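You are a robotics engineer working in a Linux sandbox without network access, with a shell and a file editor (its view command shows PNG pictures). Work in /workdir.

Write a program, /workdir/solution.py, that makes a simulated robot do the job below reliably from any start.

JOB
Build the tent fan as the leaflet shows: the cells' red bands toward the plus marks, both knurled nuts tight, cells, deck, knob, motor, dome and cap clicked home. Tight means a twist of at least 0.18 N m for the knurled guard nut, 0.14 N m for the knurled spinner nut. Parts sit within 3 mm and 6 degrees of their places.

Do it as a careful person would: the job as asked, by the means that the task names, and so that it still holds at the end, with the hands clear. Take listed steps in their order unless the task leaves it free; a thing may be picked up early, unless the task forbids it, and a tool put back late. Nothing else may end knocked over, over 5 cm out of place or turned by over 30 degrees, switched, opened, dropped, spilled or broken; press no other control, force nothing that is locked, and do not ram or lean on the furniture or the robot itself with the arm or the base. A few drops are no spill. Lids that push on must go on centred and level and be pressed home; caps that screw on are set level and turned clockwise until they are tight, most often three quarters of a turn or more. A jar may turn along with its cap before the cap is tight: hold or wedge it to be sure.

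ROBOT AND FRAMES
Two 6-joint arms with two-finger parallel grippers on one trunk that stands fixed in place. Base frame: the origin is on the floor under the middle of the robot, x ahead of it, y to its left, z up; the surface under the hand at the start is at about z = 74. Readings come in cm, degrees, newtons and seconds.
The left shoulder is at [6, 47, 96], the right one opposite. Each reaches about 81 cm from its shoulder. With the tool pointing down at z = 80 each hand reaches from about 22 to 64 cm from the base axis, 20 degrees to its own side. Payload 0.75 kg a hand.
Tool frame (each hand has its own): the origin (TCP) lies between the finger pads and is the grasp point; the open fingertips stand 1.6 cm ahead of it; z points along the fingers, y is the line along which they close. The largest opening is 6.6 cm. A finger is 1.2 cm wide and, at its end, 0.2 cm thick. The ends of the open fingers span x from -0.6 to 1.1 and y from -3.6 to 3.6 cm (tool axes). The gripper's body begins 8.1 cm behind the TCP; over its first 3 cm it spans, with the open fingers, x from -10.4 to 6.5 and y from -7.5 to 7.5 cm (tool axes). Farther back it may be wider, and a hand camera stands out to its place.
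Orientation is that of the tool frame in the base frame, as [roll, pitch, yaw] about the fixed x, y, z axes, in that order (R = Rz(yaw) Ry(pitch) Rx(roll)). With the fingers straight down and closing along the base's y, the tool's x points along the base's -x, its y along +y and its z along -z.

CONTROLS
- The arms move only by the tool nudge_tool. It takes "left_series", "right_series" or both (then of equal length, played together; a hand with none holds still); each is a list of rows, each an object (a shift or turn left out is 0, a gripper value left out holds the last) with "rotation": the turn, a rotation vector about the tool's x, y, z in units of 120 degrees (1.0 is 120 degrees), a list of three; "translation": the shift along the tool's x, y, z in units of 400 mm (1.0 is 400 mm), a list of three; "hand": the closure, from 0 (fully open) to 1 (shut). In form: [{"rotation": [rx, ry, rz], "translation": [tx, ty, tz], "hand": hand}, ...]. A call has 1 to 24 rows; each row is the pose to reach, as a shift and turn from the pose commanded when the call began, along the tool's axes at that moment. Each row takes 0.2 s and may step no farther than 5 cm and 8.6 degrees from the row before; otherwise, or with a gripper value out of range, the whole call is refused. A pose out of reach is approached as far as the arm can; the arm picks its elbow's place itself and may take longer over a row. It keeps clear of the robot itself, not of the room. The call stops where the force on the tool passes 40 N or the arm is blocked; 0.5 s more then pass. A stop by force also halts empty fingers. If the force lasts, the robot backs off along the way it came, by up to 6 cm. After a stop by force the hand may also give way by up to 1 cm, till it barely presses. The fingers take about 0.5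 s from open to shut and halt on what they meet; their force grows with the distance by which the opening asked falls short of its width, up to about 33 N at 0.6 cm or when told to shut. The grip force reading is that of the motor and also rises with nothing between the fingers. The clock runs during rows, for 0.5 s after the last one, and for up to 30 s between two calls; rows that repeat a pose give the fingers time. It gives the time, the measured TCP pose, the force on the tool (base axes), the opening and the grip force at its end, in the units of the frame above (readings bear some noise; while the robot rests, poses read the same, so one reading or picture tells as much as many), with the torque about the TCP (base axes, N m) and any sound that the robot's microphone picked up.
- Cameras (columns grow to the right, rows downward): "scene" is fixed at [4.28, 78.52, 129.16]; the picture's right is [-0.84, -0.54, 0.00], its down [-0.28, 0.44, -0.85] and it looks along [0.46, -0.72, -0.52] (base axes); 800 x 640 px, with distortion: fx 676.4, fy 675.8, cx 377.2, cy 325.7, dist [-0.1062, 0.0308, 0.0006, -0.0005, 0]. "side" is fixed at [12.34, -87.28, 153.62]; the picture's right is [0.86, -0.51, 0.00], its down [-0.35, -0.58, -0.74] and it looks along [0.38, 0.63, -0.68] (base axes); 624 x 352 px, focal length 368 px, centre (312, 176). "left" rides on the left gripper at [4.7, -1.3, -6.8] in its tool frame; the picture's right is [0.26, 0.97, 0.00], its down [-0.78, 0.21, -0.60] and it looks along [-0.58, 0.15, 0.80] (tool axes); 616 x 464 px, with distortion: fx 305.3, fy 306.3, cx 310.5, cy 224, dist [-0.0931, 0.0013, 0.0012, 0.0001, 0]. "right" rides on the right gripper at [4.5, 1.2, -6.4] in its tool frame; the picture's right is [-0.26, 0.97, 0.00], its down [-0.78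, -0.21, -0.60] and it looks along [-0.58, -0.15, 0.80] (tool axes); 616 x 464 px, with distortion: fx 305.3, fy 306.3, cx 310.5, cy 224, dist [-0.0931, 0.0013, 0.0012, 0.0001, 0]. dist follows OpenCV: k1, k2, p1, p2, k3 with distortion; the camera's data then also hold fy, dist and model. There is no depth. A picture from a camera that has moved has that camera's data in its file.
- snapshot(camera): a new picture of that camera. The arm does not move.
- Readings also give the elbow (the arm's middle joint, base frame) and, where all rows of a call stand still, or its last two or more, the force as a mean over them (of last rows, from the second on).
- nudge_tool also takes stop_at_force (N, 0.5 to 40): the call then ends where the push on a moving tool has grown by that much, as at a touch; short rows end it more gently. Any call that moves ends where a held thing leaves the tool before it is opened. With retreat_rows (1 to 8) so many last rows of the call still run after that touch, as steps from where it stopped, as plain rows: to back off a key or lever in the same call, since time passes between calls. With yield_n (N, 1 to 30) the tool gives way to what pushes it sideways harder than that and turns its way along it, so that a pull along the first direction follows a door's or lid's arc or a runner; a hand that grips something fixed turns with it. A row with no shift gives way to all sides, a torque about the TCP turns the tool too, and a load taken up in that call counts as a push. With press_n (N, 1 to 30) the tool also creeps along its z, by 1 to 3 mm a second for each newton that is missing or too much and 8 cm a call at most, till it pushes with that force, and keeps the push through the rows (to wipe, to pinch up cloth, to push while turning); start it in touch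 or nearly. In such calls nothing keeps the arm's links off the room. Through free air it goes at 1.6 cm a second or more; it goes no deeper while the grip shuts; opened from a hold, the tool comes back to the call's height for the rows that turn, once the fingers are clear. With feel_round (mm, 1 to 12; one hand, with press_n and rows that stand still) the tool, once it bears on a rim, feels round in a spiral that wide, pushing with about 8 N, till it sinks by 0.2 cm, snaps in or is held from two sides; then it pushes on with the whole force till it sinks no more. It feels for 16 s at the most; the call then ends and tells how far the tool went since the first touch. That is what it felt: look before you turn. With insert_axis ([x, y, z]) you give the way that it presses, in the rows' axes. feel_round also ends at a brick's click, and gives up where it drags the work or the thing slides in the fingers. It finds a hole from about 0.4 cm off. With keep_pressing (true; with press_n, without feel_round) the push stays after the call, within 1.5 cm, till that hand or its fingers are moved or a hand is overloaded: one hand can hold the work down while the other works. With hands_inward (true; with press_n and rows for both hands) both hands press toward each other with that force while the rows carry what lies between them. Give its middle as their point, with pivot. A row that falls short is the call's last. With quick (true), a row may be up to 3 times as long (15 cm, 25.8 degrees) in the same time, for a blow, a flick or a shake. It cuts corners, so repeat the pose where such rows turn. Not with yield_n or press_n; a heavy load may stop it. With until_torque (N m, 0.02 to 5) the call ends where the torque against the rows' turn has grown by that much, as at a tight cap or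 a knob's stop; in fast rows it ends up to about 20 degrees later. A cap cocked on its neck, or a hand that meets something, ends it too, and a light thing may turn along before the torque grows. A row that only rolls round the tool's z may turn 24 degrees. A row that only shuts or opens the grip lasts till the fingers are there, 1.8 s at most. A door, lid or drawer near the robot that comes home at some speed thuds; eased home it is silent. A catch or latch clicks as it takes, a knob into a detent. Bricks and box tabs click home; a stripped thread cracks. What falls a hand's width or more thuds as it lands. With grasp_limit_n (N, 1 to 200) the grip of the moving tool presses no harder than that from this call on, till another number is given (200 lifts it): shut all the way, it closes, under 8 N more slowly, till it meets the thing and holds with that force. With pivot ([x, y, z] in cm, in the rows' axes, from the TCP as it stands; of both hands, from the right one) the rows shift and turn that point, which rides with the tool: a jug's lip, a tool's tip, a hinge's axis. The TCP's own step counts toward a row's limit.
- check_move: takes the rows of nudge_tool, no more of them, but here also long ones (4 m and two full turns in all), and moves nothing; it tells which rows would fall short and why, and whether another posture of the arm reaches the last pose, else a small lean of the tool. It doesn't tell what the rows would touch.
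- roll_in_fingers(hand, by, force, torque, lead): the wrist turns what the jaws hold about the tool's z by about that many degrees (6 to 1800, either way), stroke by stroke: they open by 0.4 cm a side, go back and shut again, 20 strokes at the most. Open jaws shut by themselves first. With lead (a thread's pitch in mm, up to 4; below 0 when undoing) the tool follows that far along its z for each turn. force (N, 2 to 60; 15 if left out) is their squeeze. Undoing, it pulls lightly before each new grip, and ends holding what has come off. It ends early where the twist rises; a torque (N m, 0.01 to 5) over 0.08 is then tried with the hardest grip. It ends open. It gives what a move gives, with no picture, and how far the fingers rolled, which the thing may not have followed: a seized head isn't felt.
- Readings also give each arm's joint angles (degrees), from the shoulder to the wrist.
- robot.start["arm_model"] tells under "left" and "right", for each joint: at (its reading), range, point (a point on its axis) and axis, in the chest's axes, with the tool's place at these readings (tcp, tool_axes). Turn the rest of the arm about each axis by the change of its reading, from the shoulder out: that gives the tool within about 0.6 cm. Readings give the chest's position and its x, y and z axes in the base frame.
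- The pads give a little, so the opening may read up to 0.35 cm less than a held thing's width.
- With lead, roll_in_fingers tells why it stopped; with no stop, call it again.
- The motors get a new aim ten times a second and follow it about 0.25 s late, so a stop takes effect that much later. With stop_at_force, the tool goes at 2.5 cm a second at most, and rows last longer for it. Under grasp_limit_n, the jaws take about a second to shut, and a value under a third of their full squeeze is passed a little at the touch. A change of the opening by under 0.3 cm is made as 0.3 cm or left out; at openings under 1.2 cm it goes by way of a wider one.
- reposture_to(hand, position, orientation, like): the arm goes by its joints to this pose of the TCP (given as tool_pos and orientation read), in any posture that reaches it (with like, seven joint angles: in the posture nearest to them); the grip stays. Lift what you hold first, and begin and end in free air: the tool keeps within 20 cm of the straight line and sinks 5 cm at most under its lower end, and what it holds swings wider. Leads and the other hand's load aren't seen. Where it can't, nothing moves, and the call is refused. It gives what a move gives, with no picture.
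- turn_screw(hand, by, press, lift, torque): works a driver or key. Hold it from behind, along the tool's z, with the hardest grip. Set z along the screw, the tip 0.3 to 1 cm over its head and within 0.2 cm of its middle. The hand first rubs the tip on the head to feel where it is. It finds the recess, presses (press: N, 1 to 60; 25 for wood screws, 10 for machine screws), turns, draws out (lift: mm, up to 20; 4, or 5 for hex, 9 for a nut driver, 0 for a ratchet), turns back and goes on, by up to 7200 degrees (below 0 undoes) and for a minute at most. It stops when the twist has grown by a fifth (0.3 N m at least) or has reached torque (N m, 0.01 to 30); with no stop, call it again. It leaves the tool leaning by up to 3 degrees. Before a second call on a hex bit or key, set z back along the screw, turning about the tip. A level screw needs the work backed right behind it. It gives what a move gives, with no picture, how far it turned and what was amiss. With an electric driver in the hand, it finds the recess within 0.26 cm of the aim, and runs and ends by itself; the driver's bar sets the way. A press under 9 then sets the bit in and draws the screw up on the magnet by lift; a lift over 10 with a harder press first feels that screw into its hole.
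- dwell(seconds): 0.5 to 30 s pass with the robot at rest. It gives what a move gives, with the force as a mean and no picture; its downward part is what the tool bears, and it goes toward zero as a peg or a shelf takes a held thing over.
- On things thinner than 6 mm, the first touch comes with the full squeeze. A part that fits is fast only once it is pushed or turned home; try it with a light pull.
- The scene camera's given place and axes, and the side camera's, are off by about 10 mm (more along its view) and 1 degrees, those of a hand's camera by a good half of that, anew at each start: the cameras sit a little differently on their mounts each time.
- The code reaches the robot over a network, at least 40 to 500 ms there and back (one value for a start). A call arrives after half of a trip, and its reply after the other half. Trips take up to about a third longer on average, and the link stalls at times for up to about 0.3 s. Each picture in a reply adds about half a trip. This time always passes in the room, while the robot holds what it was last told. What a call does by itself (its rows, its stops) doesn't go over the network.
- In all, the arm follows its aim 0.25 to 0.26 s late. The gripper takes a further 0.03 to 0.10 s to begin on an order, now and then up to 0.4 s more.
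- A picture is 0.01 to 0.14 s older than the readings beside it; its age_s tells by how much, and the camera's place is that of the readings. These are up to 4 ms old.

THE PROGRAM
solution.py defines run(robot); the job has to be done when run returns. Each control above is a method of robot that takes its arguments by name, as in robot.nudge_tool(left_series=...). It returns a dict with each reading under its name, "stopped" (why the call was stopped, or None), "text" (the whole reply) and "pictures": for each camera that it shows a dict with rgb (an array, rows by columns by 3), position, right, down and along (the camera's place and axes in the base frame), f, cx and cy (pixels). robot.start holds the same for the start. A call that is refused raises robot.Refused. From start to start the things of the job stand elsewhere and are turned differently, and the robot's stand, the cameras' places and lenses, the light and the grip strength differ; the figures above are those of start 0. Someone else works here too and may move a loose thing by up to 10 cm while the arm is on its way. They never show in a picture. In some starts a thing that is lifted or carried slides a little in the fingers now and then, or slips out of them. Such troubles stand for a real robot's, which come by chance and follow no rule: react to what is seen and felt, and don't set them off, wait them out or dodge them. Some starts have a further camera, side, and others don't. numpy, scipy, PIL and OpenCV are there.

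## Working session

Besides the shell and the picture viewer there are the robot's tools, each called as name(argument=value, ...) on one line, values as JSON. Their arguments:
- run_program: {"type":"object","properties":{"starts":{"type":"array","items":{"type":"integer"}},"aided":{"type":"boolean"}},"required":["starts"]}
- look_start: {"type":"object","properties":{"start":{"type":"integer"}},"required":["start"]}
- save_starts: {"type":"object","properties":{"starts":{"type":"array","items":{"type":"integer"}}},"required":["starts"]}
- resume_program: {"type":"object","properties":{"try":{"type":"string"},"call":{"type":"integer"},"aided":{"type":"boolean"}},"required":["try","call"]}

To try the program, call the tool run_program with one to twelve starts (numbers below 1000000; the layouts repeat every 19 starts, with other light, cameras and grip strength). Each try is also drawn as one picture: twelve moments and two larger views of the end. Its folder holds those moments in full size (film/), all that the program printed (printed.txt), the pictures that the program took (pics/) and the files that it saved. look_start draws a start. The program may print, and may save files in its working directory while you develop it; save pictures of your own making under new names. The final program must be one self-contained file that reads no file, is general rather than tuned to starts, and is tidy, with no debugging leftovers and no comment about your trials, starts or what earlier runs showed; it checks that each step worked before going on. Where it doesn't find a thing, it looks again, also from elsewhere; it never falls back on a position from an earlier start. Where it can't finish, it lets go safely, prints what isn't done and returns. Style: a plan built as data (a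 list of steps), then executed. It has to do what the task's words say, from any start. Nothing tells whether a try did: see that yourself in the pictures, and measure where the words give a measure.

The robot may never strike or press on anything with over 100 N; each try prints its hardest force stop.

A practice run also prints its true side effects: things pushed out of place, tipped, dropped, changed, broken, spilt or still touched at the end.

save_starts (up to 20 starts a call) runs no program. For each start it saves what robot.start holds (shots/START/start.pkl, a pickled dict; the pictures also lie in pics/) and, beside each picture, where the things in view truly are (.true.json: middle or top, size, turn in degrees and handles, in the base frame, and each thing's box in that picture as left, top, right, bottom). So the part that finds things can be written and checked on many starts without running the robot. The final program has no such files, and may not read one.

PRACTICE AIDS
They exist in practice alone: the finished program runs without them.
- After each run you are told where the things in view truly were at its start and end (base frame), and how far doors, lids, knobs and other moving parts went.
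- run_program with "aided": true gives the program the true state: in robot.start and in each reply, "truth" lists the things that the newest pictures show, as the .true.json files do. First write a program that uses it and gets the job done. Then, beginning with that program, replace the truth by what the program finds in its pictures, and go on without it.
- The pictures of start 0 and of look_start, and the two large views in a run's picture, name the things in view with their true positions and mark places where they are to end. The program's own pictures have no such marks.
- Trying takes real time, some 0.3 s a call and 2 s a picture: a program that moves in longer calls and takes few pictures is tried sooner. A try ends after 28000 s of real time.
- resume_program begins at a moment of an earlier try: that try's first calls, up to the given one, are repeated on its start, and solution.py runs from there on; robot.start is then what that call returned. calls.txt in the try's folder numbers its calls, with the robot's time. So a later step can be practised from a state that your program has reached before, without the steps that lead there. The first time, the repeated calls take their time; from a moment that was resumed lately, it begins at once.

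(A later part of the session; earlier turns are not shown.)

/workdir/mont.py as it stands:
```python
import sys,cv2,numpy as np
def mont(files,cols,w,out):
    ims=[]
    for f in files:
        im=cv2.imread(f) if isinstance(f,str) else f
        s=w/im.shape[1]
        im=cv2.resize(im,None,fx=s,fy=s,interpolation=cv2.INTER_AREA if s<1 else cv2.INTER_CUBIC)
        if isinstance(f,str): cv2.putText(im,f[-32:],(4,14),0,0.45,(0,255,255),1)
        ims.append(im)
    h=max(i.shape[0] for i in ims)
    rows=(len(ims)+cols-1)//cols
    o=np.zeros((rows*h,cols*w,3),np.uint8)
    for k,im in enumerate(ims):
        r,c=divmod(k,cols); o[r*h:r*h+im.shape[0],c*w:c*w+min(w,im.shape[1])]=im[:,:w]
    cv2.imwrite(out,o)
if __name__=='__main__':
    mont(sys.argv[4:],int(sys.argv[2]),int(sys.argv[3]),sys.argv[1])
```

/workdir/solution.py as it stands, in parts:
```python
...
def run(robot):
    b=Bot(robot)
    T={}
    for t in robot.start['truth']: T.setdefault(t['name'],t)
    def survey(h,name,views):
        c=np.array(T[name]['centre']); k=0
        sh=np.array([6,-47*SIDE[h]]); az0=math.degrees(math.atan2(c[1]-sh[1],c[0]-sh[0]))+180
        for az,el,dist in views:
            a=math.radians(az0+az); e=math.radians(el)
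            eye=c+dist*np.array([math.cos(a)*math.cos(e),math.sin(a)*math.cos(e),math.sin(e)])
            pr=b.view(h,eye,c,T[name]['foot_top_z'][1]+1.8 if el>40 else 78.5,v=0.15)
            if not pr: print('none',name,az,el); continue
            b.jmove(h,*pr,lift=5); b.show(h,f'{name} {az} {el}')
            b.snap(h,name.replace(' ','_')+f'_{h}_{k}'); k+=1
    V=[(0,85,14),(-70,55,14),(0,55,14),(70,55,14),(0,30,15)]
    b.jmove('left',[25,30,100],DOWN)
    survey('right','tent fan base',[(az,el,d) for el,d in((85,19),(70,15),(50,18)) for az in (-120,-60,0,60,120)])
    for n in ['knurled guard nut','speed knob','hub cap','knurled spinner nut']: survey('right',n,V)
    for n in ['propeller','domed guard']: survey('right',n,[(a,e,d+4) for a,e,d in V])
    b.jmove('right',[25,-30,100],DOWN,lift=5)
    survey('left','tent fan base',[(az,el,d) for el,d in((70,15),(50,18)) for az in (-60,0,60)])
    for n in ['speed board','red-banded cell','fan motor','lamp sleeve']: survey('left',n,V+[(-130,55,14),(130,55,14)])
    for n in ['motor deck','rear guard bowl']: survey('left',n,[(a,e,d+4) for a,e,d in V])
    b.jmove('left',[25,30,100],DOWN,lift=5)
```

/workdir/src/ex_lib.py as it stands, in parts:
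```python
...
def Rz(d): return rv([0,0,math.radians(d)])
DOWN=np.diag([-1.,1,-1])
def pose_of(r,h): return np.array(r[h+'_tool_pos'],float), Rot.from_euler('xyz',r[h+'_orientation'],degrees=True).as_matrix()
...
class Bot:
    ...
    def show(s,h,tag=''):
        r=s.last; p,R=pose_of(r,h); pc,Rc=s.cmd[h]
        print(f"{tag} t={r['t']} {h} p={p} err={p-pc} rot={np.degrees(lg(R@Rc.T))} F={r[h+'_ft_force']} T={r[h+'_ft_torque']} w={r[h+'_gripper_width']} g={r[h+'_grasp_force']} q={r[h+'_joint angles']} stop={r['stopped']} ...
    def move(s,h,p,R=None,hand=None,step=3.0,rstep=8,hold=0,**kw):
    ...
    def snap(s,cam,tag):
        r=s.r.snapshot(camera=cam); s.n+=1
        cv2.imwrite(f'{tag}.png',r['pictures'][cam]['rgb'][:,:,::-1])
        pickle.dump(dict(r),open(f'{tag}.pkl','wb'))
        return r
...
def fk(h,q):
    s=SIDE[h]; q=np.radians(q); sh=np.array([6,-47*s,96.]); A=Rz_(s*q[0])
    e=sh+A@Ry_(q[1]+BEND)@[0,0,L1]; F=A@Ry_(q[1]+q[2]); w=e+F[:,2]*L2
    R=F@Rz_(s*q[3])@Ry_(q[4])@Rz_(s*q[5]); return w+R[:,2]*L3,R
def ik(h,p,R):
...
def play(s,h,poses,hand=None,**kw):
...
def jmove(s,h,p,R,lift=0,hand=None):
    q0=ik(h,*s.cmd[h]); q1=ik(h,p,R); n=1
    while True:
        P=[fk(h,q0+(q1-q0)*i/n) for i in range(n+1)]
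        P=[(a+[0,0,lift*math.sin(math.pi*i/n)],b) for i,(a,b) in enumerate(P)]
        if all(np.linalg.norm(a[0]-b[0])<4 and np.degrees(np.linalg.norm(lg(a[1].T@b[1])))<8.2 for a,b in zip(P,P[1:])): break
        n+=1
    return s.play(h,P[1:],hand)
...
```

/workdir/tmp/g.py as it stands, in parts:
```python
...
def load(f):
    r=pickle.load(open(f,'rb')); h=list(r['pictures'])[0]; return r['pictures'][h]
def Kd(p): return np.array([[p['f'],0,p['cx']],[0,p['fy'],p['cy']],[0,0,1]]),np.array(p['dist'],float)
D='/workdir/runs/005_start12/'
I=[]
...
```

View /workdir/tmp/m.png

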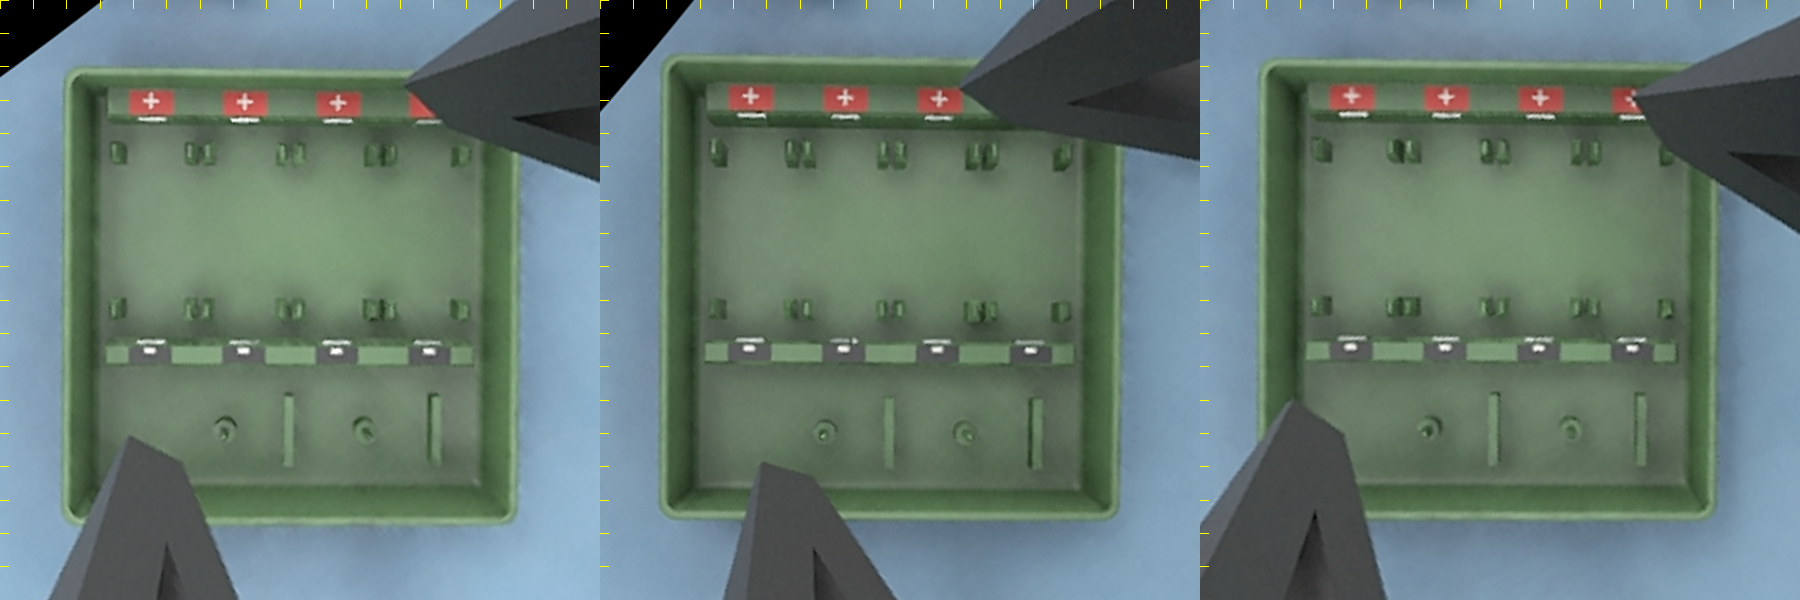

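```bash
cd /workdir; cat > src/a_geom.py <<'E'
import math
from collections import namedtuple

import cv2
import numpy as np
from scipy.spatial.transform import Rotation

# ---------------------------------------------------------------- geometry
# Lengths are in cm. A pose is a 4 x 4 matrix; a step is (shift, rotation vector).

X, Y, Z = np.eye(3)
inv, norm = np.linalg.inv, np.linalg.norm


def unit(v):
    return np.asarray(v, float) / norm(v)


def spin(vector):
    return cv2.Rodrigues(np.asarray(vector, float))[0]


def spin_vector(matrix):
    return Rotation.from_matrix(matrix[:3, :3]).as_rotvec()


def pose(place=(0, 0, 0), axes=None, yaw=0.0):
    out = np.eye(4)
    out[:3, :3] = spin(Z * math.radians(yaw)) @ (np.eye(3) if axes is None else axes)
    out[:3, 3] = place
    return out


def turn(axis, degrees):
    return pose(axes=spin(unit(axis) * math.radians(degrees)))


def step_pose(step):
    return pose(step[:3], spin(step[3:6]))


def pose_step(frame):
    return np.concatenate([frame[:3, 3], spin_vector(frame)])


def shifted(frame, by):
    return pose(by) @ frame


def carry(frame, points):
    return np.asarray(points, float) @ frame[:3, :3].T + frame[:3, 3]


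def yaw_of(vector):
    return math.degrees(math.atan2(vector[1], vector[0]))


def wrap(degrees, period=360.0):
    return (degrees + period / 2) % period - period / 2


def angle(a, b):
    return math.degrees(math.atan2(norm(np.cross(a, b)), np.dot(a, b)))


def aligning(a, b):
    """The smallest rotation that takes direction a to direction b."""
    axis = np.cross(a, b)
    return spin(axis / max(norm(axis), 1e-12) * math.radians(angle(a, b)))


def gap(a, b):
    """Distance and angle (degrees) between two poses."""
    step = pose_step(inv(a) @ b)
    return norm(step[:3]), math.degrees(norm(step[3:]))


def blend(a, b, share):
    return a @ step_pose(pose_step(inv(a) @ b) * share)

E
cat > src/b_mesh.py <<'E'

# ---------------------------------------------------------------- meshes

# Colours as log RGB relative to the table, and how far the brightness may stray.
COLOURS = {
    "table": ((0.0, 0.0, 0.0), 0.45), "green": ((-0.25, -0.25, -0.85), 0.45),
    "black": ((-0.3, -0.6, -0.8), 0.7), "finger": ((-0.9, -1.2, -1.4), 0.8),
    "cream": ((0.8, 0.5, 0.15), 0.35), "white": ((0.75, 0.45, 0.25), 0.4),
    "orange": ((0.9, 0.05, -0.9), 0.4), "blue": ((-0.9, -0.1, 0.25), 0.4),
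    "red": ((0.6, -0.9, -1.1), 0.4), "grey": ((0.45, 0.2, 0.0), 0.45),
    "board": ((-0.5, 0.0, -0.8), 0.4), "steel": ((0.35, 0.15, 0.0), 0.9),
}
PAINT = {name: index for index, name in enumerate(COLOURS)}


class Shape:
    """A mesh of flat quadrangles with the edges by which it is tracked."""

    def __init__(self):
        self.points, self.faces, self.paints, self.edges = [], [], [], []

    def solid(self, points, faces, paints, tracked=True):
        first, first_face, open_edges = len(self.points), len(self.faces), {}
        self.points += [tuple(p) for p in points]
        for index, face in enumerate(faces):
            face = [first + corner for corner in face]
            self.faces.append(face + face[-1:] * (4 - len(face)))
            self.paints.append(PAINT[paints if isinstance(paints, str) else paints[index]])
            for a, b in zip(face, face[1:] + face[:1]) if tracked else ():
                if (b, a) in open_edges:
                    self.edges.append((a, b, first_face + index, open_edges.pop((b, a))))
                else:
                    open_edges[a, b] = first_face + index
        return self

    def loft(self, loops, paints, tracked=True, closed=False):
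        """Joins anticlockwise loops that run up the outside; the ends are capped or joined."""
        size, count = len(loops[0]), len(loops)
        paints = [paints] * (count + 1) if isinstance(paints, str) else paints
        points, faces, colours = list(np.concatenate(loops)), [], []
        for level in range(count if closed else count - 1):
            low, high = level * size, (level + 1) % count * size
            faces += [(low + k, low + (k + 1) % size, high + (k + 1) % size, high + k) for k in range(size)]
            colours += [paints[level]] * size
        for level, order in () if closed else ((0, -1), (count - 1, 1)):
            points.append(np.mean(loops[level], axis=0))
            faces += [(len(points) - 1, level * size + k, level * size + (k + 1) % size)[::order]
                      for k in range(size)]
            colours += [paints[min(level, count - 2)]] * size
        return self.solid(points, faces, colours, tracked)

    def lathe(self, profile, paints, at=(0, 0), sides=32, **how):
        angles = np.arange(sides) * 2 * math.pi / sides
        ring = np.stack([np.cos(angles), np.sin(angles), 0 * angles], 1) * (1 + (math.pi / sides) ** 2 / 3)
        return self.loft([ring * r + (*at, z) for r, z in profile], paints, **how)

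    def square(self, profile, paints, corner=0.0, **how):
        """Like lathe, for a square section with cut corners."""
        def loop(r, z):
            c = max(corner - (profile[0][0] - r) * 0.6, 0.01) if corner else 0
            quarter = [(r, r - c, z), (r - c, r, z)] if corner else [(r, r, z)]
            return np.concatenate([carry(turn(Z, 90 * k), quarter) for k in range(4)])
        return self.loft([loop(r, z) for r, z in profile], paints, **how)

    def box(self, xs, ys, zs, paint, tracked=True):
        points = [(x, y, z) for z in zs for y in ys for x in xs]
        faces = [(0, 2, 3, 1), (4, 5, 7, 6), (0, 1, 5, 4), (2, 6, 7, 3), (0, 4, 6, 2), (1, 3, 7, 5)]
        return self.solid(points, faces, paint, tracked)

    def done(self):
        self.points, self.faces = np.array(self.points, float), np.array(self.faces)
        self.paints, self.edges = np.array(self.paints), np.array(self.edges, int).reshape(-1, 4)
        corners = self.points[self.faces]
        normals = np.cross(corners[:, 2] - corners[:, 0], corners[:, 3] - corners[:, 1])
        self.normals = normals / np.maximum(norm(normals, axis=1, keepdims=True), 1e-12)
        one, other = self.edges[:, 2], self.edges[:, 3]
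        self.sharp = (((self.normals[one] * self.normals[other]).sum(1) < 0.75)
                      | (self.paints[one] != self.paints[other]))
        return self

    def facing(self, frame):
        """Which faces show to an eye at the origin of the frame in which the shape has this pose."""
        eye = inv(frame)[:3, 3]
        return ((eye - self.points[self.faces[:, 0]]) * self.normals).sum(1) > 0


def cast(rays, bodies):
    """Depth, paint, normal and body index met by rays from the origin; bodies are (shape, pose)."""
    count = len(rays)
    depth, paint = np.full(count, 1e3), np.zeros(count, int)
    normal, owner = np.zeros((count, 3)), np.full(count, -1)
    rays = rays.astype(np.float32)
    for index, (shape, frame) in enumerate(bodies):
        shown = np.flatnonzero(shape.facing(frame))
        corners = carry(frame, shape.points)[shape.faces[shown]]
        sides = np.cross(np.roll(corners, -1, 1), corners).astype(np.float32)
        ray, face = np.nonzero((rays @ sides[:, 0].T >= 0) & (rays @ sides[:, 1].T >= 0)
                               & (rays @ sides[:, 2].T >= 0) & (rays @ sides[:, 3].T >= 0))
        normals = shape.normals[shown[face]] @ frame[:3, :3].T
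        far = (corners[face, 0] * normals).sum(1) / np.minimum((rays[ray] * normals).sum(1), -1e-9)
        order = np.argsort(-far)
        order = order[(far[order] > 0) & (far[order] < depth[ray[order]])]
        hit = ray[order]
        depth[hit], paint[hit] = far[order], shape.paints[shown[face[order]]]
        normal[hit], owner[hit] = normals[order], index
    return depth, paint, normal, owner

E
cat > src/d_vision.py <<'E'

# ---------------------------------------------------------------- pictures and edge fitting

OPPONENT = np.array([[1 / 3, 1 / 3, 1 / 3], [0.5, 0, -0.5], [-0.25, 0.5, -0.25]], np.float32)
TONES = np.array([tone for tone, _ in COLOURS.values()]) @ OPPONENT.T
LEEWAY = np.array([leeway for _, leeway in COLOURS.values()])
DARK_LIFT = 12.0


class Picture:
    """A picture with its lens, its colours taken relative to the table's."""

    def __init__(self, data, table_tone=None):
        self.rgb = data["rgb"].astype(np.float32)
        self.size = np.array(self.rgb.shape[1::-1])
        self.focal = np.array([data["f"], data.get("fy", data["f"])], float)
        self.centre = np.array([data["cx"], data["cy"]], float)
        self.dist = np.array(data.get("dist", np.zeros(5)), float)
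        u, _, vt = np.linalg.svd(np.array([data["right"], data["down"], data["along"]], float).T)
        self.told = pose(data["position"], u @ vt)
        tones = self.tones(self.rgb[::4, ::4].reshape(-1, 3), 0.0)
        bluish = tones[(tones[:, 1] < -0.1) & (tones[:, 1] > -0.45) & (tones[:, 2] > 0) & (tones[:, 0] > 4.2)]
        enough = len(bluish) > len(tones) / 12 or table_tone is None
        self.table_tone = np.median(bluish if len(bluish) else tones, axis=0) if enough else table_tone

    def tones(self, rgb, reference=None):
        return np.log(np.maximum(rgb, 0) + DARK_LIFT) @ OPPONENT.T - (self.table_tone if reference is None else reference)

    def project(self, points):
        x, y = (points[..., :2] / np.maximum(points[..., 2:], 0.1)).T
        k1, k2, p1, p2, _ = self.dist
        r2 = np.minimum(x * x + y * y, 3.0)
        gain = 1 + r2 * (k1 + k2 * r2)
        bent = np.stack([x * gain + 2 * p1 * x * y + p2 * (r2 + 2 * x * x),
                         y * gain + 2 * p2 * x * y + p1 * (r2 + 2 * y * y)]).T
        return bent * self.focal + self.centre

    def rays(self, pixels):
        pixels = np.asarray(pixels, float).reshape(-1, 2)
        rays = np.column_stack([(pixels - self.centre) / self.focal, np.ones(len(pixels))])
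        for _ in range(8):
            rays[:, :2] += (pixels - self.project(rays)) / self.focal * 1.1
        return rays

    def inside(self, pixels, margin=0):
        return ((pixels > margin) & (pixels < self.size - 1 - margin)).all(-1)

    def sample(self, pixels):
        return cv2.remap(self.rgb, pixels.astype(np.float32), None, cv2.INTER_CUBIC, borderMode=cv2.BORDER_REPLICATE)


def tone_misfit(tones, paint, shade=0.0):
    """Squared distance of colours from those of a paint."""
    off = tones - TONES[paint]
    hue_leeway = 0.075 + 0.2 * norm(TONES[paint][..., 1:] - TONES[PAINT["white"]][1:], axis=-1)
    return ((off[..., 0] - shade) / LEEWAY[paint]) ** 2 + (off[..., 1] ** 2 + off[..., 2] ** 2) / hue_leeway ** 2


class Outline:
    """Points on the edges of one body that show in a picture, each with the edges found near it."""

    def __init__(self, picture, bodies, index, up, reach, spacing=3.0):
        self.picture, (shape, frame) = picture, bodies[index]
        shown, (a, b, one, other) = shape.facing(frame), shape.edges.T
        edges = np.flatnonzero((shown[one] != shown[other]) | (shown[one] & shape.sharp))
        ends = carry(frame, shape.points)
        edges = edges[np.minimum(ends[a[edges], 2], ends[b[edges], 2]) > 1.0]
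        flat = picture.project(ends)
        lengths = np.minimum(norm(flat[a[edges]] - flat[b[edges]], axis=1), 600) + 1e-9
        marks = np.arange(spacing / 2, lengths.sum(), max(spacing, lengths.sum() / 900))
        which = np.searchsorted(np.cumsum(lengths), marks)
        share = ((np.cumsum(lengths)[which] - marks) / lengths[which])[:, None]
        start, end = shape.points[a[edges[which]]], shape.points[b[edges[which]]]
        points = start + share * (end - start)
        seen = carry(frame, points)
        pixels = picture.project(seen)
        along = picture.project(carry(frame, points + 0.01 * (end - start))) - pixels
        across = along[:, ::-1] * (1, -1) / np.maximum(norm(along, axis=1, keepdims=True), 1e-9)
        beside = pixels[:, None] + np.array([-2.4, -0.5, 0.5, 2.4])[:, None] * across[:, None]
        depth, paint, normal, owner = (v.reshape(len(pixels), 4, *v.shape[1:])
                                       for v in cast(picture.rays(beside), bodies))
        shade = np.where(owner < 0, 0.0, 0.3 * (normal @ up - 1))
        tone = TONES[paint] + shade[..., None] * X
        own = (owner[:, 1:3] == index) & (np.abs(depth[:, 1:3] - seen[:, 2:]) < 0.35)
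        keep = (picture.inside(pixels, 5) & own.any(1) & (depth.min(1) > seen[:, 2] - 0.8)
                & (depth[:, 1:3].min(1) > seen[:, 2] - 0.35)
                & (norm(tone[:, 0] - tone[:, 1], axis=1) < 0.17) & (norm(tone[:, 2] - tone[:, 3], axis=1) < 0.17)
                & (norm(tone[:, 1] - tone[:, 2], axis=1) > 0.17))
        self.points, self.pixels, self.across = points[keep], pixels[keep], across[keep]
        self.edge, self.share = edges[which][keep], share[keep]
        self.paint, self.shade = paint[keep, 1:3], shade[keep, 1:3]
        self.count = len(self.points)
        self.offsets, self.worth, self.brighter = np.zeros((3, self.count, 5))
        if self.count:
            self.search(reach)

    def search(self, reach):
        picture, rows = self.picture, np.arange(self.count)[:, None]
        steps = np.arange(-2 * int(reach + 4), 2 * int(reach + 4) + 1) / 2
        lines = self.pixels[:, None] + steps[:, None] * self.across[:, None]
        along = (self.across[:, ::-1] * (1, -1))[:, None]
        profile = sum(picture.sample(lines + k * along) for k in (-1.1, 0, 1.1)) / 3
        slope = np.gradient(cv2.GaussianBlur(profile, (7, 1), 1.1), 0.5, axis=1)
        strength = norm(slope, axis=2)
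        mid, before, after = strength[:, 5:-5], strength[:, 4:-6], strength[:, 6:-4]
        left = picture.tones((profile[:, :-10] + profile[:, 1:-9]) / 2)
        right = picture.tones((profile[:, 10:] + profile[:, 9:-1]) / 2)
        misfit = sum(np.minimum(tone_misfit(tones, self.paint[:, k:k + 1], self.shade[:, k:k + 1]), 9.0)
                     for k, tones in enumerate((left, right)))
        expected = TONES[self.paint[:, 1]] - TONES[self.paint[:, 0]] + np.diff(self.shade) * X
        weights = np.where((self.paint[:, :1] == self.paint[:, 1:]), 1.0, (0.4, 1.6, 1.6))
        expected, found = (expected * weights)[:, None], (right - left) * weights[:, None]
        agreement = (expected * found).sum(2) / (norm(expected, axis=2) * norm(found, axis=2) + 1e-6)
        contrast = mid / (profile[:, 5:-5].mean(2) + 40.0)
        worth = (np.exp(-misfit / 5) * np.clip(agreement + 0.1, 0, 1) * contrast ** 2 / (contrast ** 2 + 0.06 ** 2)
                 * ((mid >= before) & (mid > after)))
        best = np.argsort(-worth, axis=1)[:, :5]
        finer = 0.25 * (before - after) / np.minimum(before - 2 * mid + after, -1e-6)
        self.offsets = steps[5:-5][best] + np.clip(finer[rows, best], -0.25, 0.25)
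        self.worth, self.brighter = worth[rows, best], np.tanh(3 * (right - left)[rows, best, 0])

    def moved(self, frame):
        """How far each point lies across its edge from where it was sampled."""
        return ((self.picture.project(carry(frame, self.points)) - self.pixels) * self.across).sum(1)

    def pull(self, frame, blur, bloom=0.0):
        """Misfit, weight and brighter side of each point, the edges weighted by their nearness."""
        off = self.offsets + bloom * self.brighter - self.moved(frame)[:, None]
        weight = self.worth * np.exp(-0.5 * (off / blur) ** 2)
        total = weight.sum(1) + 1e-12
        return (weight * off).sum(1) / total, total / (total + 0.06), (weight * self.brighter).sum(1) / total

    def slopes(self, frame):
        """Derivatives of moved() by a step of the body in its own axes."""
        seen = carry(frame, self.points)
        flat = self.picture.project(seen)
        by_shift = np.stack([((self.picture.project(seen + 1e-3 * axis) - flat) * self.across).sum(1) / 1e-3
                             for axis in frame[:3, :3].T], 1)
        return np.hstack([by_shift, np.cross(self.points, by_shift)])

E
cat > dev.py <<'E'
import sys, os, pickle, glob, json, time
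import numpy as np, cv2
sys.path.insert(0,'/workdir')
from mont import mont
np.set_printoptions(precision=2, suppress=True, linewidth=170)
def source(letters='abcdefghijklmn'):
    return ''.join(open(f).read() for f in sorted(glob.glob('/workdir/src/?_*.py')) if os.path.basename(f)[0] in letters)
def use(g,letters='abcdefghijklmn'):
    for f in sorted(glob.glob('/workdir/src/?_*.py')):
        if os.path.basename(f)[0] in letters: exec(compile(open(f).read(),f,'exec'),g)
def loadpic(f):
    if f.endswith('.pkl'):
        r=pickle.load(open(f,'rb')); return list(r['pictures'].values())[0]
    d=json.load(open(f[:-4]+'.json')); d['rgb']=cv2.imread(f)[:,:,::-1].copy(); return d
def draw(pic,outs,scale=2,box=None,gamma=0.75):
    im=cv2.resize((255*(pic.rgb[:,:,::-1]/255)**gamma).astype(np.uint8),None,fx=scale,fy=scale,interpolation=cv2.INTER_CUBIC)
    allp=[]
    for o,fr in outs:
        if not o.count: continue
        px=pic.project(o.points@fr[:3,:3].T+fr[:3,3]); r,w,_=o.pull(fr,0.8); allp.append(px)
        for p,ww in zip(px,w):
            c=(0,255,0) if ww>0.5 else (0,0,255)
            cv2.circle(im,tuple(((p+0.5)*scale*16-8).astype(int)),14,c,-1,cv2.LINE_AA,4)
    if box and allp:
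        P=np.concatenate(allp); c=(P.min(0)+P.max(0))/2*scale; h=int(((P.max(0)-P.min(0)).max()/2+box)*scale)
        im=cv2.getRectSubPix(im,(2*h,2*h),tuple(np.round(c)))
    return im
E
cat > tmp/shapes0.py <<'E'
DIMS=dict(
 base=dict(h=3.0,wall=6.25,floor=0.25,corner=0.3,pb0=5.35,pb1=6.2,pbz=1.6,mb0=-1.9,mb1=-1.35,mbz=1.6,bx=5.35,x1=1.37,x2=4.1,mw=0.65,pm0=5.4,pm1=6.1,ribx=4.3,rib0=-5.0,rib1=-3.0,ribz=0.8,ribw=0.15,ribx0=0.0,p1=-1.9,p2=2.2,py=-4.0,pr=0.35),
 cell=dict(r=0.91,e0=-3.25,e1=3.25,b0=1.85,b1=2.75),
 board=dict(x0=-4.0,x1=4.0,w=1.3,t=0.16,h1=-3.2,h2=1.2,hr=0.25,k0=-1.8,k1=-0.2,kw=0.75,kz=1.1,px=3.1,pw=0.6,pz=0.8,sr=0.3),
 deck=dict(r=6.5,z0=0.5,z1=0.8,br=2.2,sq=1.45,hx=4.2,hy=-4.0,hr=0.55,sk=6.2,top=1.8),
 motor=dict(fr=1.4,f1=1.0,cr=1.65,c1=3.0,nr=1.03,n1=4.5,kr=0.45,k1=4.8,sr=0.25),
 sleeve=dict(r=2.87,ri=2.3,h=2.9),
 bowl=dict(r=7.55,ri=7.2,z0=1.2,h=3.8,hr=2.9,hi=1.1,hz=0.25),
 nut=dict(r=2.08,ri=1.12,h=1.2),
 spinner=dict(r=1.27,z1=1.2,r2=0.8,h=1.6),
 knob=dict(r=1.1,z1=1.25,r2=0.95,h=1.4),
 cap=dict(r=2.1,z0=0.6,z1=1.2,rs=1.5,h=1.4),
 dome=dict(r=7.9,ri=7.2,h0=0.8,hr=2.3,hi=1.6,hz0=3.0,h=4.2,fl=3.4),
 propeller=dict(r=1.35,ri=0.3,h=2.4),
)
def build(n,d):
    d=namedtuple('D',d)(**d); s=Shape()
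    if n=='base':
        s.square([(6.5,0),(6.5,d.h),(d.wall,d.h),(d.wall,d.floor)],'green',corner=d.corner)
        s.box((-d.bx,d.bx),(d.pb0,d.pb1),(d.floor,d.pbz),'green'); s.box((-d.bx,d.bx),(d.mb0,d.mb1),(d.floor,d.mbz),'green')
        for x in (-d.x2,-d.x1,d.x1,d.x2):
            s.box((x-d.mw,x+d.mw),(d.pm0,d.pm1),(d.pbz,d.pbz+0.01),'red'); s.box((x-d.mw,x+d.mw),(d.mb0,d.mb1),(d.mbz,d.mbz+0.01),'black')
        for x in (d.ribx0,d.ribx): s.box((x-d.ribw,x+d.ribw),(d.rib0,d.rib1),(d.floor,d.ribz),'green')
        for x in (d.p1,d.p2): s.lathe([(d.pr,d.floor),(d.pr,d.ribz)],'green',at=(x,d.py),sides=12)
    if n=='cell': s.lathe([(d.r,d.e0),(d.r,d.b0),(d.r,d.b1),(d.r,d.e1)],['blue','red','blue'])
    if n=='board':
        s.box((d.x0,d.x1),(-d.w,d.w),(0,d.t),'board'); s.box((d.k0,d.k1),(-d.kw,d.kw),(d.t,d.kz),'black')
        s.box((d.px-d.pw,d.px+d.pw),(-d.pw,d.pw),(d.t,d.pz),'steel'); s.lathe([(d.sr,d.pz),(d.sr,3.2)],'steel',at=(d.px,0),sides=12)
        for x in (d.h1,d.h2): s.lathe([(d.hr,d.t),(d.hr,d.t+0.01)],'table',at=(x,0),sides=12)
    if n=='deck':
        s.square([(d.sk,0),(d.sk,d.z0),(d.r,d.z0),(d.r,d.z1)],'black'); s.lathe([(d.br,d.z1),(d.br,d.top)],'black')
        s.lathe([(d.hr,d.z1),(d.hr,d.z1+0.01)],'table',at=(d.hx,d.hy),sides=16)
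        s.box((-d.sq,d.sq),(-d.sq,d.sq),(d.top,d.top+0.01),'finger')
    if n=='motor':
        s.square([(d.fr,0),(d.fr,d.f1)],'black'); s.lathe([(d.cr,d.f1),(d.cr,d.c1),(d.nr,d.c1),(d.nr,d.n1),(d.kr,d.n1),(d.kr,d.k1),(d.sr,d.k1),(d.sr,8.3)],['steel','steel','black','black','steel','steel','steel'])
    if n=='sleeve': s.lathe([(d.r,0),(d.r,d.h),(d.ri,d.h),(d.ri,0)],'white',closed=True)
    if n=='bowl':
        s.lathe([(d.r,d.z0),(d.r,d.h),(d.ri,d.h),(d.ri,d.z0)],'cream',closed=True,sides=64); s.lathe([(d.hr,0),(d.hr,d.hz),(d.hi,d.hz),(d.hi,0)],'cream',closed=True)
    if n=='nut': s.lathe([(d.r,0),(d.r,d.h),(d.ri,d.h),(d.ri,0)],'black',closed=True)
    if n=='spinner': s.lathe([(d.r,0),(d.r,d.z1),(d.r2,d.h)],'grey')
    if n=='knob': s.lathe([(d.r,0),(d.r,d.z1),(d.r2,d.h)],'orange')
    if n=='cap': s.lathe([(d.rs,0),(d.rs,d.z0),(d.r,d.z0),(d.r,d.z1),(0.8,d.h)],'cream')
    if n=='dome':
        s.lathe([(d.r,0),(d.r,d.h0),(d.ri,d.h0),(d.ri,0)],'green',closed=True,sides=64); s.lathe([(d.hr,d.hz0),(d.hr,d.h),(d.hi,d.h),(d.hi,d.fl)],'green')
    if n=='propeller': s.lathe([(d.r,0),(d.r,d.h),(d.ri,d.h),(d.ri,0)],'orange',closed=True)
    return s.done()
E
cat > tmp/fitdims.py <<'E'
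from dev import *
use(globals(),'abd'); exec(open('/workdir/tmp/shapes0.py').read())
D='/workdir/runs/005_start12/'
NAMES=dict(base='tent fan base',cell='red-banded cell',board='speed board',deck='motor deck',motor='fan motor',sleeve='lamp sleeve',bowl='rear guard bowl',nut='knurled guard nut',spinner='knurled spinner nut',knob='speed knob',cap='hub cap',dome='domed guard',propeller='propeller')
TR={}
for t in json.load(open('/workdir/shots/12/pics/000_scene.true.json'))['things']: TR.setdefault(t['name'],t)
def truepose(n,t):
    c=t['centre']
    if n=='cell': return pose(c,yaw=t['yaw'])@turn(X,-90)
    if n=='motor': return pose(c,yaw=t['yaw'])@turn(Y,90)@pose((0,0,-4.15))
    return pose((c[0],c[1],74),yaw=t['yaw'])
def fit1(pic,shape,cam,W,sig=(0.6,0.03),stages=((24,(10,6,4)),(8,(3,2,1.2)),(4,(1.2,0.8,0.7)))):
    F0=inv(cam)@W; F=F0.copy(); up=cam[2,:3]
    P=np.diag([1/sig[0]**2]*3+[1/sig[1]**2]*3)
    for reach,blurs in stages:
        o=Outline(pic,[(shape,F)],0,up,reach)
        for b in blurs:
            for it in range(4):
                r,w,_=o.pull(F,b); J=o.slopes(F); w=w/(b*b*4)
                F=F@step_pose(np.linalg.solve(J.T@(J*w[:,None])+P,J.T@(w*r)-P@pose_step(inv(F0)@F)))
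    return F,o
def dimfit(n,pics,Fs,dims,fixed=(),rounds=5,sig=(0.6,0.03),F0s=None,sched=((6,2),(6,1.5),(4,1),(4,0.8),(4,0.7),(4,0.7)),dsig=0.15):
    keys=[k for k in dims if k not in fixed]; d0=dict(dims); nd=len(keys); F0s=F0s or [F.copy() for F in Fs]; bloom=0
    P=np.diag([1/sig[0]**2]*3+[1/sig[1]**2]*3)
    for reach,b in sched:
      for rep in range(2):
        sh=build(n,dims); dv=[(build(n,{**dims,k:dims[k]+1e-4}).points-sh.points)/1e-4 for k in keys]
        N=nd+1+6*len(pics); H=np.zeros((N,N)); g=np.zeros(N); outs=[]
        for i,k in enumerate(keys): H[i,i]=1/dsig**2; g[i]=-(dims[k]-d0[k])/dsig**2
        H[nd,nd]=1/0.1**2; g[nd]=-bloom/0.1**2
        for v,(pic,F) in enumerate(zip(pics,Fs)):
            o=Outline(pic,[(sh,F)],0,pic.told[2,:3],reach); outs.append(o)
            r,w,br=o.pull(F,b,bloom); J=o.slopes(F); w=w/(b*b*2)
            a,bb=sh.edges[o.edge,0],sh.edges[o.edge,1]
            Jd=np.stack([((x[a]+o.share*(x[bb]-x[a]))*J[:,:3]).sum(1) for x in dv]+[-br],1)
            idx=list(range(nd+1))+list(range(nd+1+6*v,nd+7+6*v)); JJ=np.hstack([Jd,J])
            H[np.ix_(idx,idx)]+=JJ.T@(JJ*w[:,None]); g[idx]+=JJ.T@(w*r)
            s=slice(nd+1+6*v,nd+7+6*v); H[s,s]+=P; g[s]-=P@pose_step(inv(F0s[v])@F)
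        x=np.linalg.solve(H,g)
        for i,k in enumerate(keys): dims[k]+=x[i]
        bloom+=x[nd]
        for v in range(len(pics)): Fs[v]=Fs[v]@step_pose(x[nd+1+6*v:nd+7+6*v])
    sd=np.sqrt(np.diag(inv(H)))
    print(n,' '.join(f'{k}={dims[k]:.3f}({sd[i]:.3f})' for i,k in enumerate(keys)),'bloom',round(bloom,2))
    R=[o.pull(F,0.7,bloom) for o,F in zip(outs,Fs)]
    print('  inl',np.array([w.mean() for r,w,_ in R]),'rms',np.array([np.sqrt((r*r*w).sum()/w.sum()) for r,w,_ in R]))
    return outs
if __name__=='__main__':
    n='base'; W=truepose(n,TR[NAMES[n]]); sh=build(n,DIMS[n])
    files=sorted(glob.glob(D+NAMES[n].replace(' ','_')+'*.pkl')); pics=[Picture(loadpic(f)) for f in files]
    t=time.time(); Fs=[fit1(p,sh,p.told,W)[0] for p in pics]; print((time.time()-t)/len(pics))
    outs=dimfit(n,pics,Fs,DIMS[n],fixed=('h',))
    for f,p,F in zip(files,pics,Fs):
        cam=W@inv(F); print(f[-12:],cam[:3,3]-p.told[:3,3],np.degrees(spin_vector(cam@inv(p.told))),p.table_tone)
    mont([draw(p,[(o,F)],box=10) for p,o,F in list(zip(pics,outs,Fs))[::4]],3,640,'/workdir/tmp/m.png')
E
PYTHONPATH=. python3 tmp/fitdims.py
```

```text
Traceback (most recent call last):
  File "/workdir/tmp/fitdims.py", line 1, in <module>
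    from dev import *
  File "/workdir/dev.py", line 2, in <module>
    import numpy as np, cv2
ModuleNotFoundError: No module named 'cv2'
```

View /workdir/tmp/m.png

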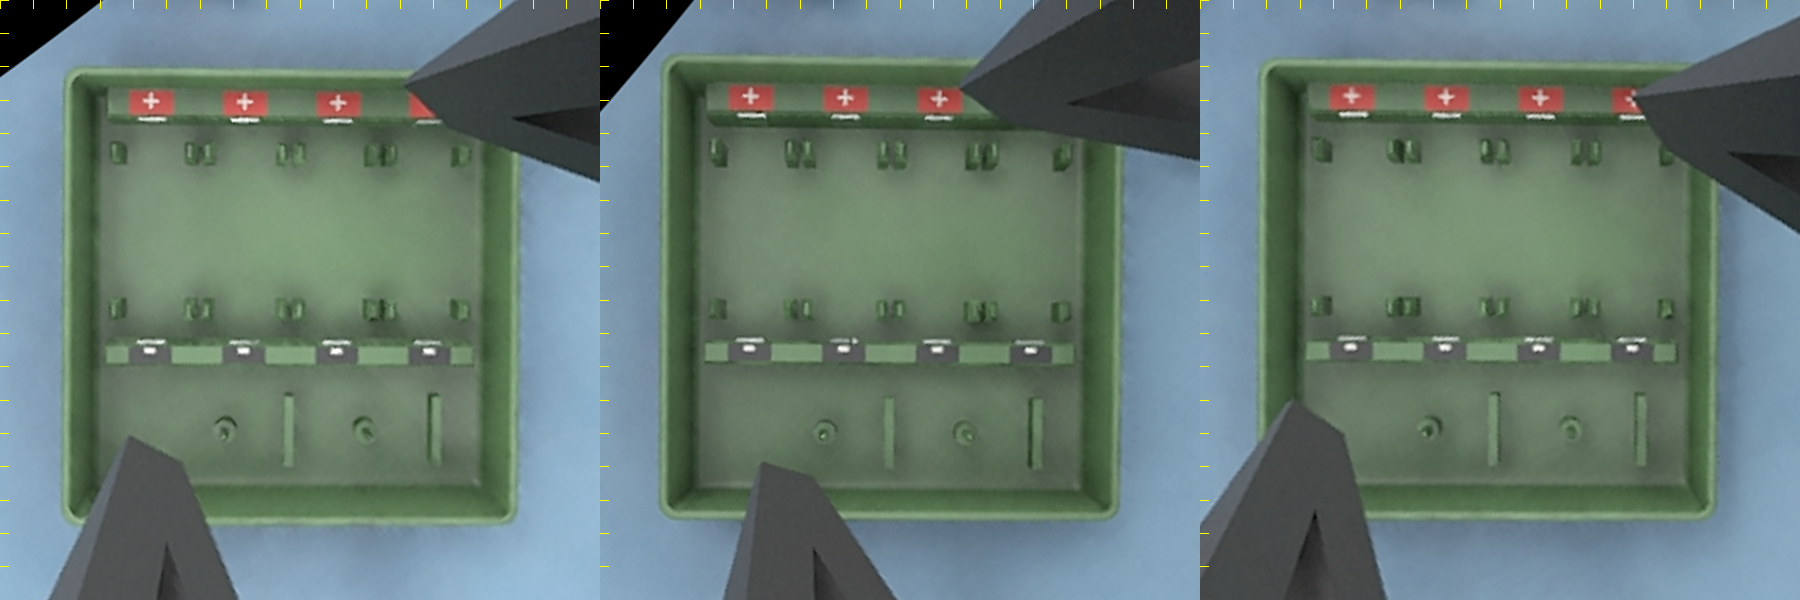

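```bash
cd /workdir; echo $PYTHONPATH; cat > py <<'E'
#!/bin/bash
OMP_NUM_THREADS=1 OPENBLAS_NUM_THREADS=1 PYTHONPATH=$PYTHONPATH:/workdir:/workdir/tmp exec python3 "$@"
E
chmod +x py; ./py tmp/fitdims.py
```

```text
0.06625723838806152
base wall=6.268(0.002) floor=0.499(0.007) corner=0.292(0.007) pb0=5.370(0.003) pb1=6.171(0.004) pbz=1.820(0.006) mb0=-2.092(0.003) mb1=-1.513(0.003) mbz=1.783(0.006) bx=5.598(0.007) x1=1.410(0.003) x2=4.231(0.003) mw=0.650(0.002) pm0=5.387(0.003) pm1=6.138(0.006) ribx=4.641(0.009) rib0=-5.124(0.040) rib1=-3.253(0.013) ribz=1.019(0.014) ribw=0.092(0.007) ribx0=-0.006(0.007) p1=-2.019(0.012) p2=2.423(0.013) py=-4.339(0.010) pr=0.296(0.007) bloom -0.28
  inl [0.71 0.74 0.71 0.66 0.72 0.7  0.76 0.75 0.82 0.66 0.77 0.7  0.77 0.74 0.76 0.77 0.69 0.77 0.72 0.69 0.74] rms [0.46 0.49 0.5  0.5  0.52 0.65 0.35 0.33 0.46 0.5  0.52 0.46 0.36 0.34 0.38 0.35 0.5  0.47 0.5  0.55 0.43]
e_left_0.pkl [0.95 0.09 0.35] [ 0.14 -0.36 -0.18] [ 4.9  -0.24  0.03]
e_left_1.pkl [0.72 0.22 0.67] [ 0.27 -0.53 -0.45] [ 4.98 -0.24  0.02]
e_left_2.pkl [-1.2   0.03 -0.09] [ 1.33 -1.83  0.03] [ 4.88 -0.24  0.03]
e_left_3.pkl [ 0.75  0.41 -0.15] [ 1.   -0.42 -0.26] [ 4.99 -0.25  0.03]
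e_left_4.pkl [-0.21  0.72 -0.08] [ 1.01 -1.36 -0.6 ] [ 4.94 -0.24  0.03]
e_left_5.pkl [-0.87  0.35  0.08] [ 0.52 -0.62 -0.51] [ 4.79 -0.24  0.02]
_right_0.pkl [ 0.   -0.01  0.48] [-0.53 -0.75  0.37] [ 5.1  -0.22  0.03]
_right_1.pkl [ 0.03 -0.09  0.51] [-0.31 -0.74  0.43] [ 4.95 -0.22  0.03]
right_10.pkl [-0.64  0.17  1.1 ] [ 1.29 -0.96  0.54] [ 4.92 -0.23  0.02]
right_11.pkl [-0.2   0.25  0.84] [ 0.68 -0.61  0.83] [ 4.86 -0.22  0.02]
right_12.pkl [-0.16  0.37  0.83] [-0.2  -0.74  0.88] [ 4.95 -0.22  0.02]
right_13.pkl [-0.18  0.32  0.78] [-0.41 -1.19  0.58] [ 4.99 -0.22  0.02]
right_14.pkl [-0.2  -0.17  0.6 ] [-0.09 -1.34  0.04] [ 4.92 -0.22  0.02]
_right_2.pkl [-0.01 -0.07  0.37] [-0.67 -0.85  0.47] [ 4.95 -0.22  0.03]
_right_3.pkl [-0.09 -0.07  0.39] [-0.78 -0.97  0.43] [ 5.01 -0.22  0.03]
_right_4.pkl [-0.15 -0.16  0.45] [-0.46 -1.07  0.4 ] [ 4.98 -0.22  0.02]
_right_5.pkl [-0.15  0.01  0.66] [ 0.07 -0.64  0.5 ] [ 5.04 -0.23  0.03]
_right_6.pkl [-0.05  0.15  0.57] [-0.15 -1.01  0.47] [ 4.92 -0.22  0.02]
_right_7.pkl [0.04 0.36 0.6 ] [-0.16 -1.    0.41] [ 4.89 -0.22  0.02]
_right_8.pkl [-0.47  0.56  0.76] [-0.19 -1.81  0.36] [ 4.98 -0.22  0.02]
_right_9.pkl [-0.47  0.45  0.79] [ 0.21 -1.17  0.43] [ 4.94 -0.21  0.02]
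```

View /workdir/tmp/m.png

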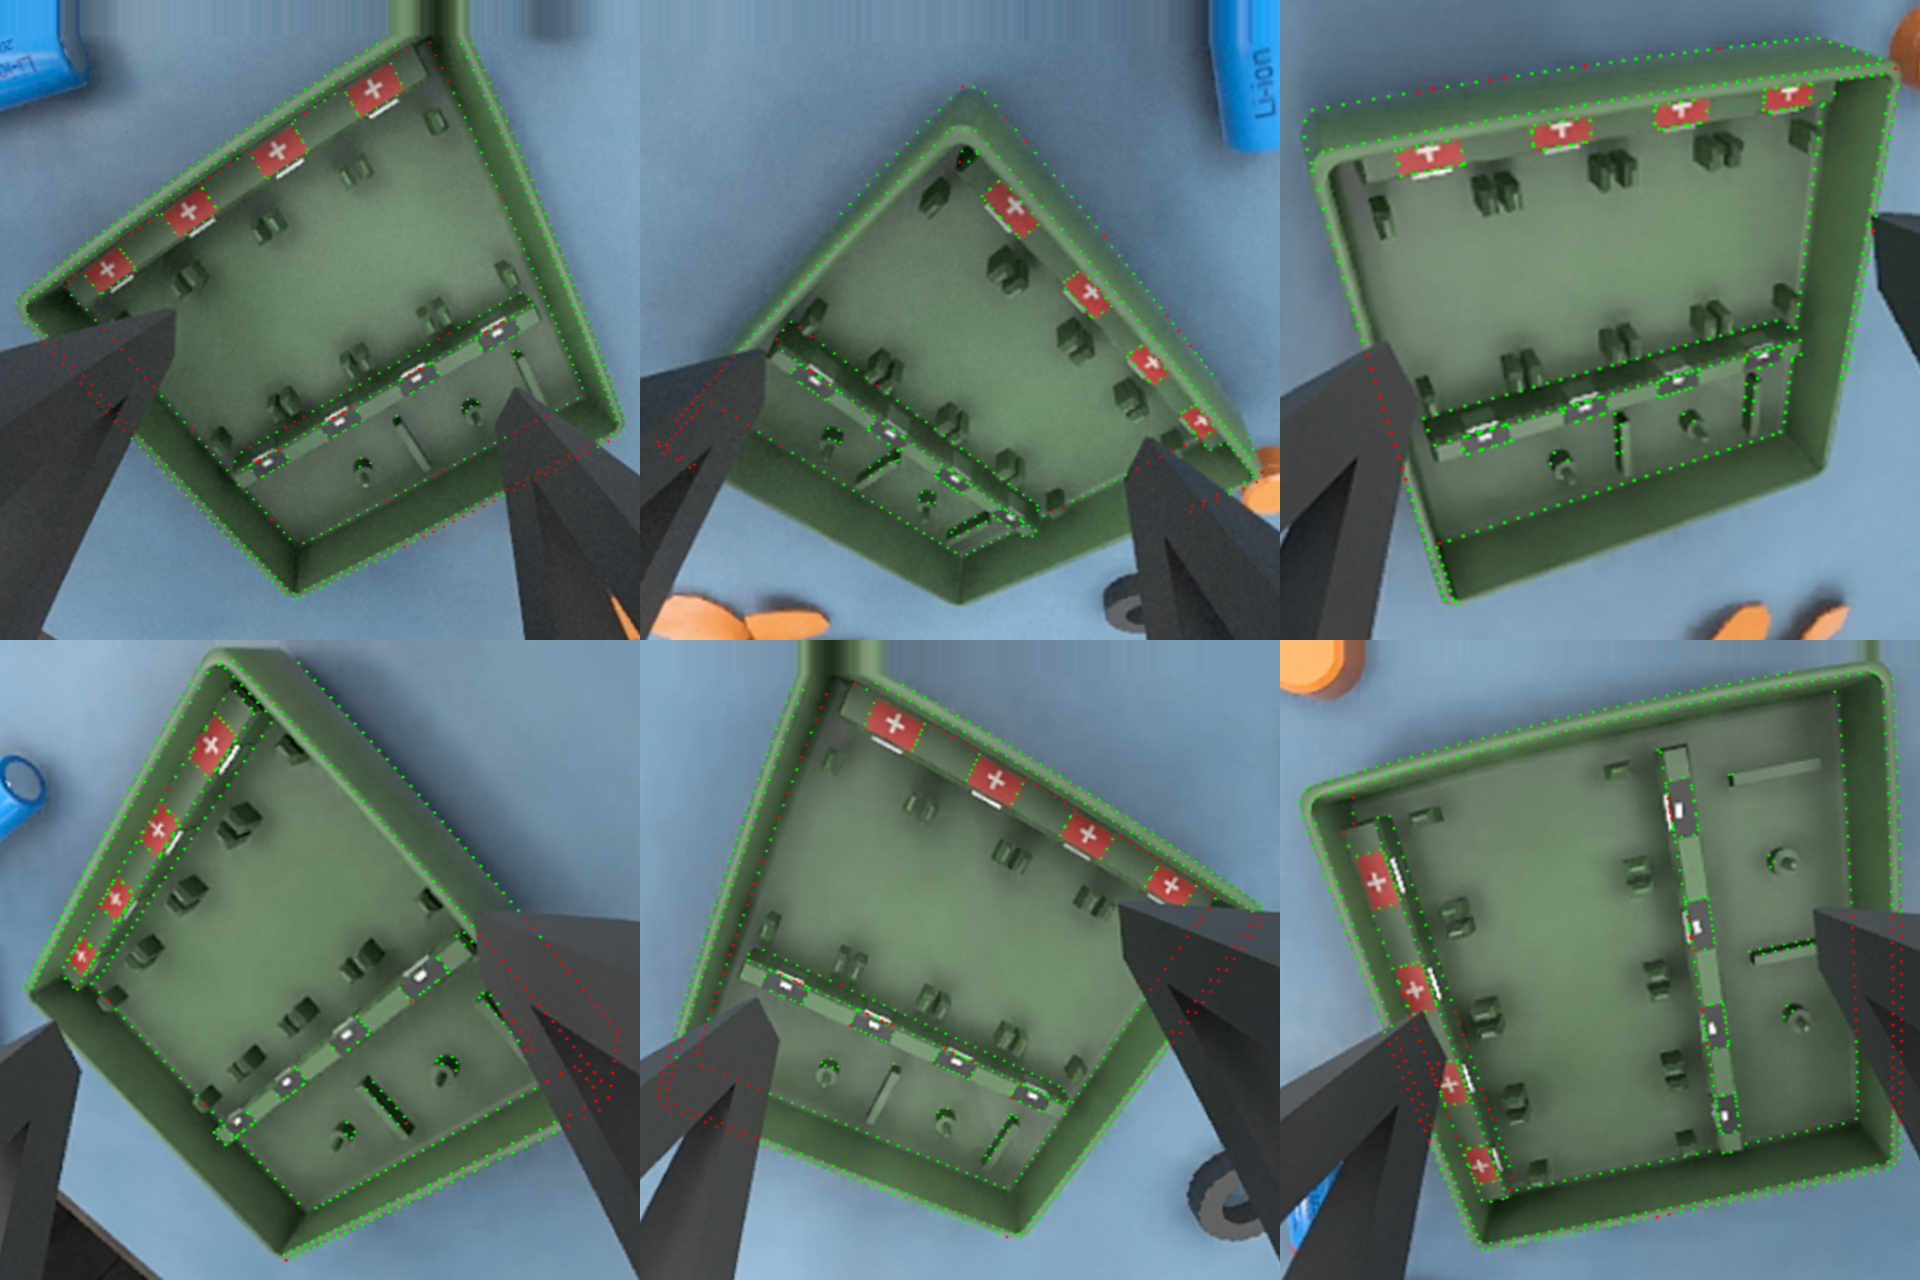

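```bash
cd /workdir; cat src/ex_lib.py > solution.py; cat >> solution.py <<'E'
def run(robot):
    b=Bot(robot); L=[]
    for h,p in (('left',[30,38,95]),('right',[22,-40,90])):
        b.jmove(h,p,DOWN)
        for k,c in enumerate((0,0.2,0.4,0.6,0.8,0.9,1.0)):
            b.move(h,p,hand=c,hold=3); b.show(h,f'hand {c}'); r=b.snap(h,f'fing_{h}_{k}')
            L.append(('fing',h,k,b.last[h+'_gripper_width']))
        b.move(h,p,hand=0,hold=3)
    h='right'
    p=np.array([39,-4,84.]); R=Rz(45)@DOWN
    b.jmove(h,p,R); q0=ik(h,p,R); n=0
    for j in range(6):
        amp=0.3 if j<3 else 0.5
        for i,s in enumerate(list(range(1,9))+list(range(7,-9,-1))+list(range(-7,1))):
            q=q0.copy(); q[j]+=s*amp
            r=b.play(h,[fk(h,q)])
            qr=ik(h,*pose_of(r,h)); name=None
            if i%4==3:
                name=f'st_{n:03d}'; n+=1; b.snap(h,name)
            L.append(('step',j,q,qr,name,r[h+'_ft_force'],r['t']))
    for k in range(6):
        r=robot.dwell(seconds=2); print(r['t'],ik(h,*pose_of(r,h))-q0,r[h+'_ft_force'])
    for a in range(-160,161,40):
        q=q0.copy(); q[5]=a; r=b.jmove(h,*fk(h,q)); name=f'st_{n:03d}'; n+=1; b.snap(h,name)
        L.append(('roll',5,q,ik(h,*pose_of(r,h)),name,r[h+'_ft_force'],r['t']))
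    b.jmove(h,[25,-30,100],DOWN,lift=5)
    pickle.dump(L,open('log.pkl','wb'))
E
```

```text
(no output)
```

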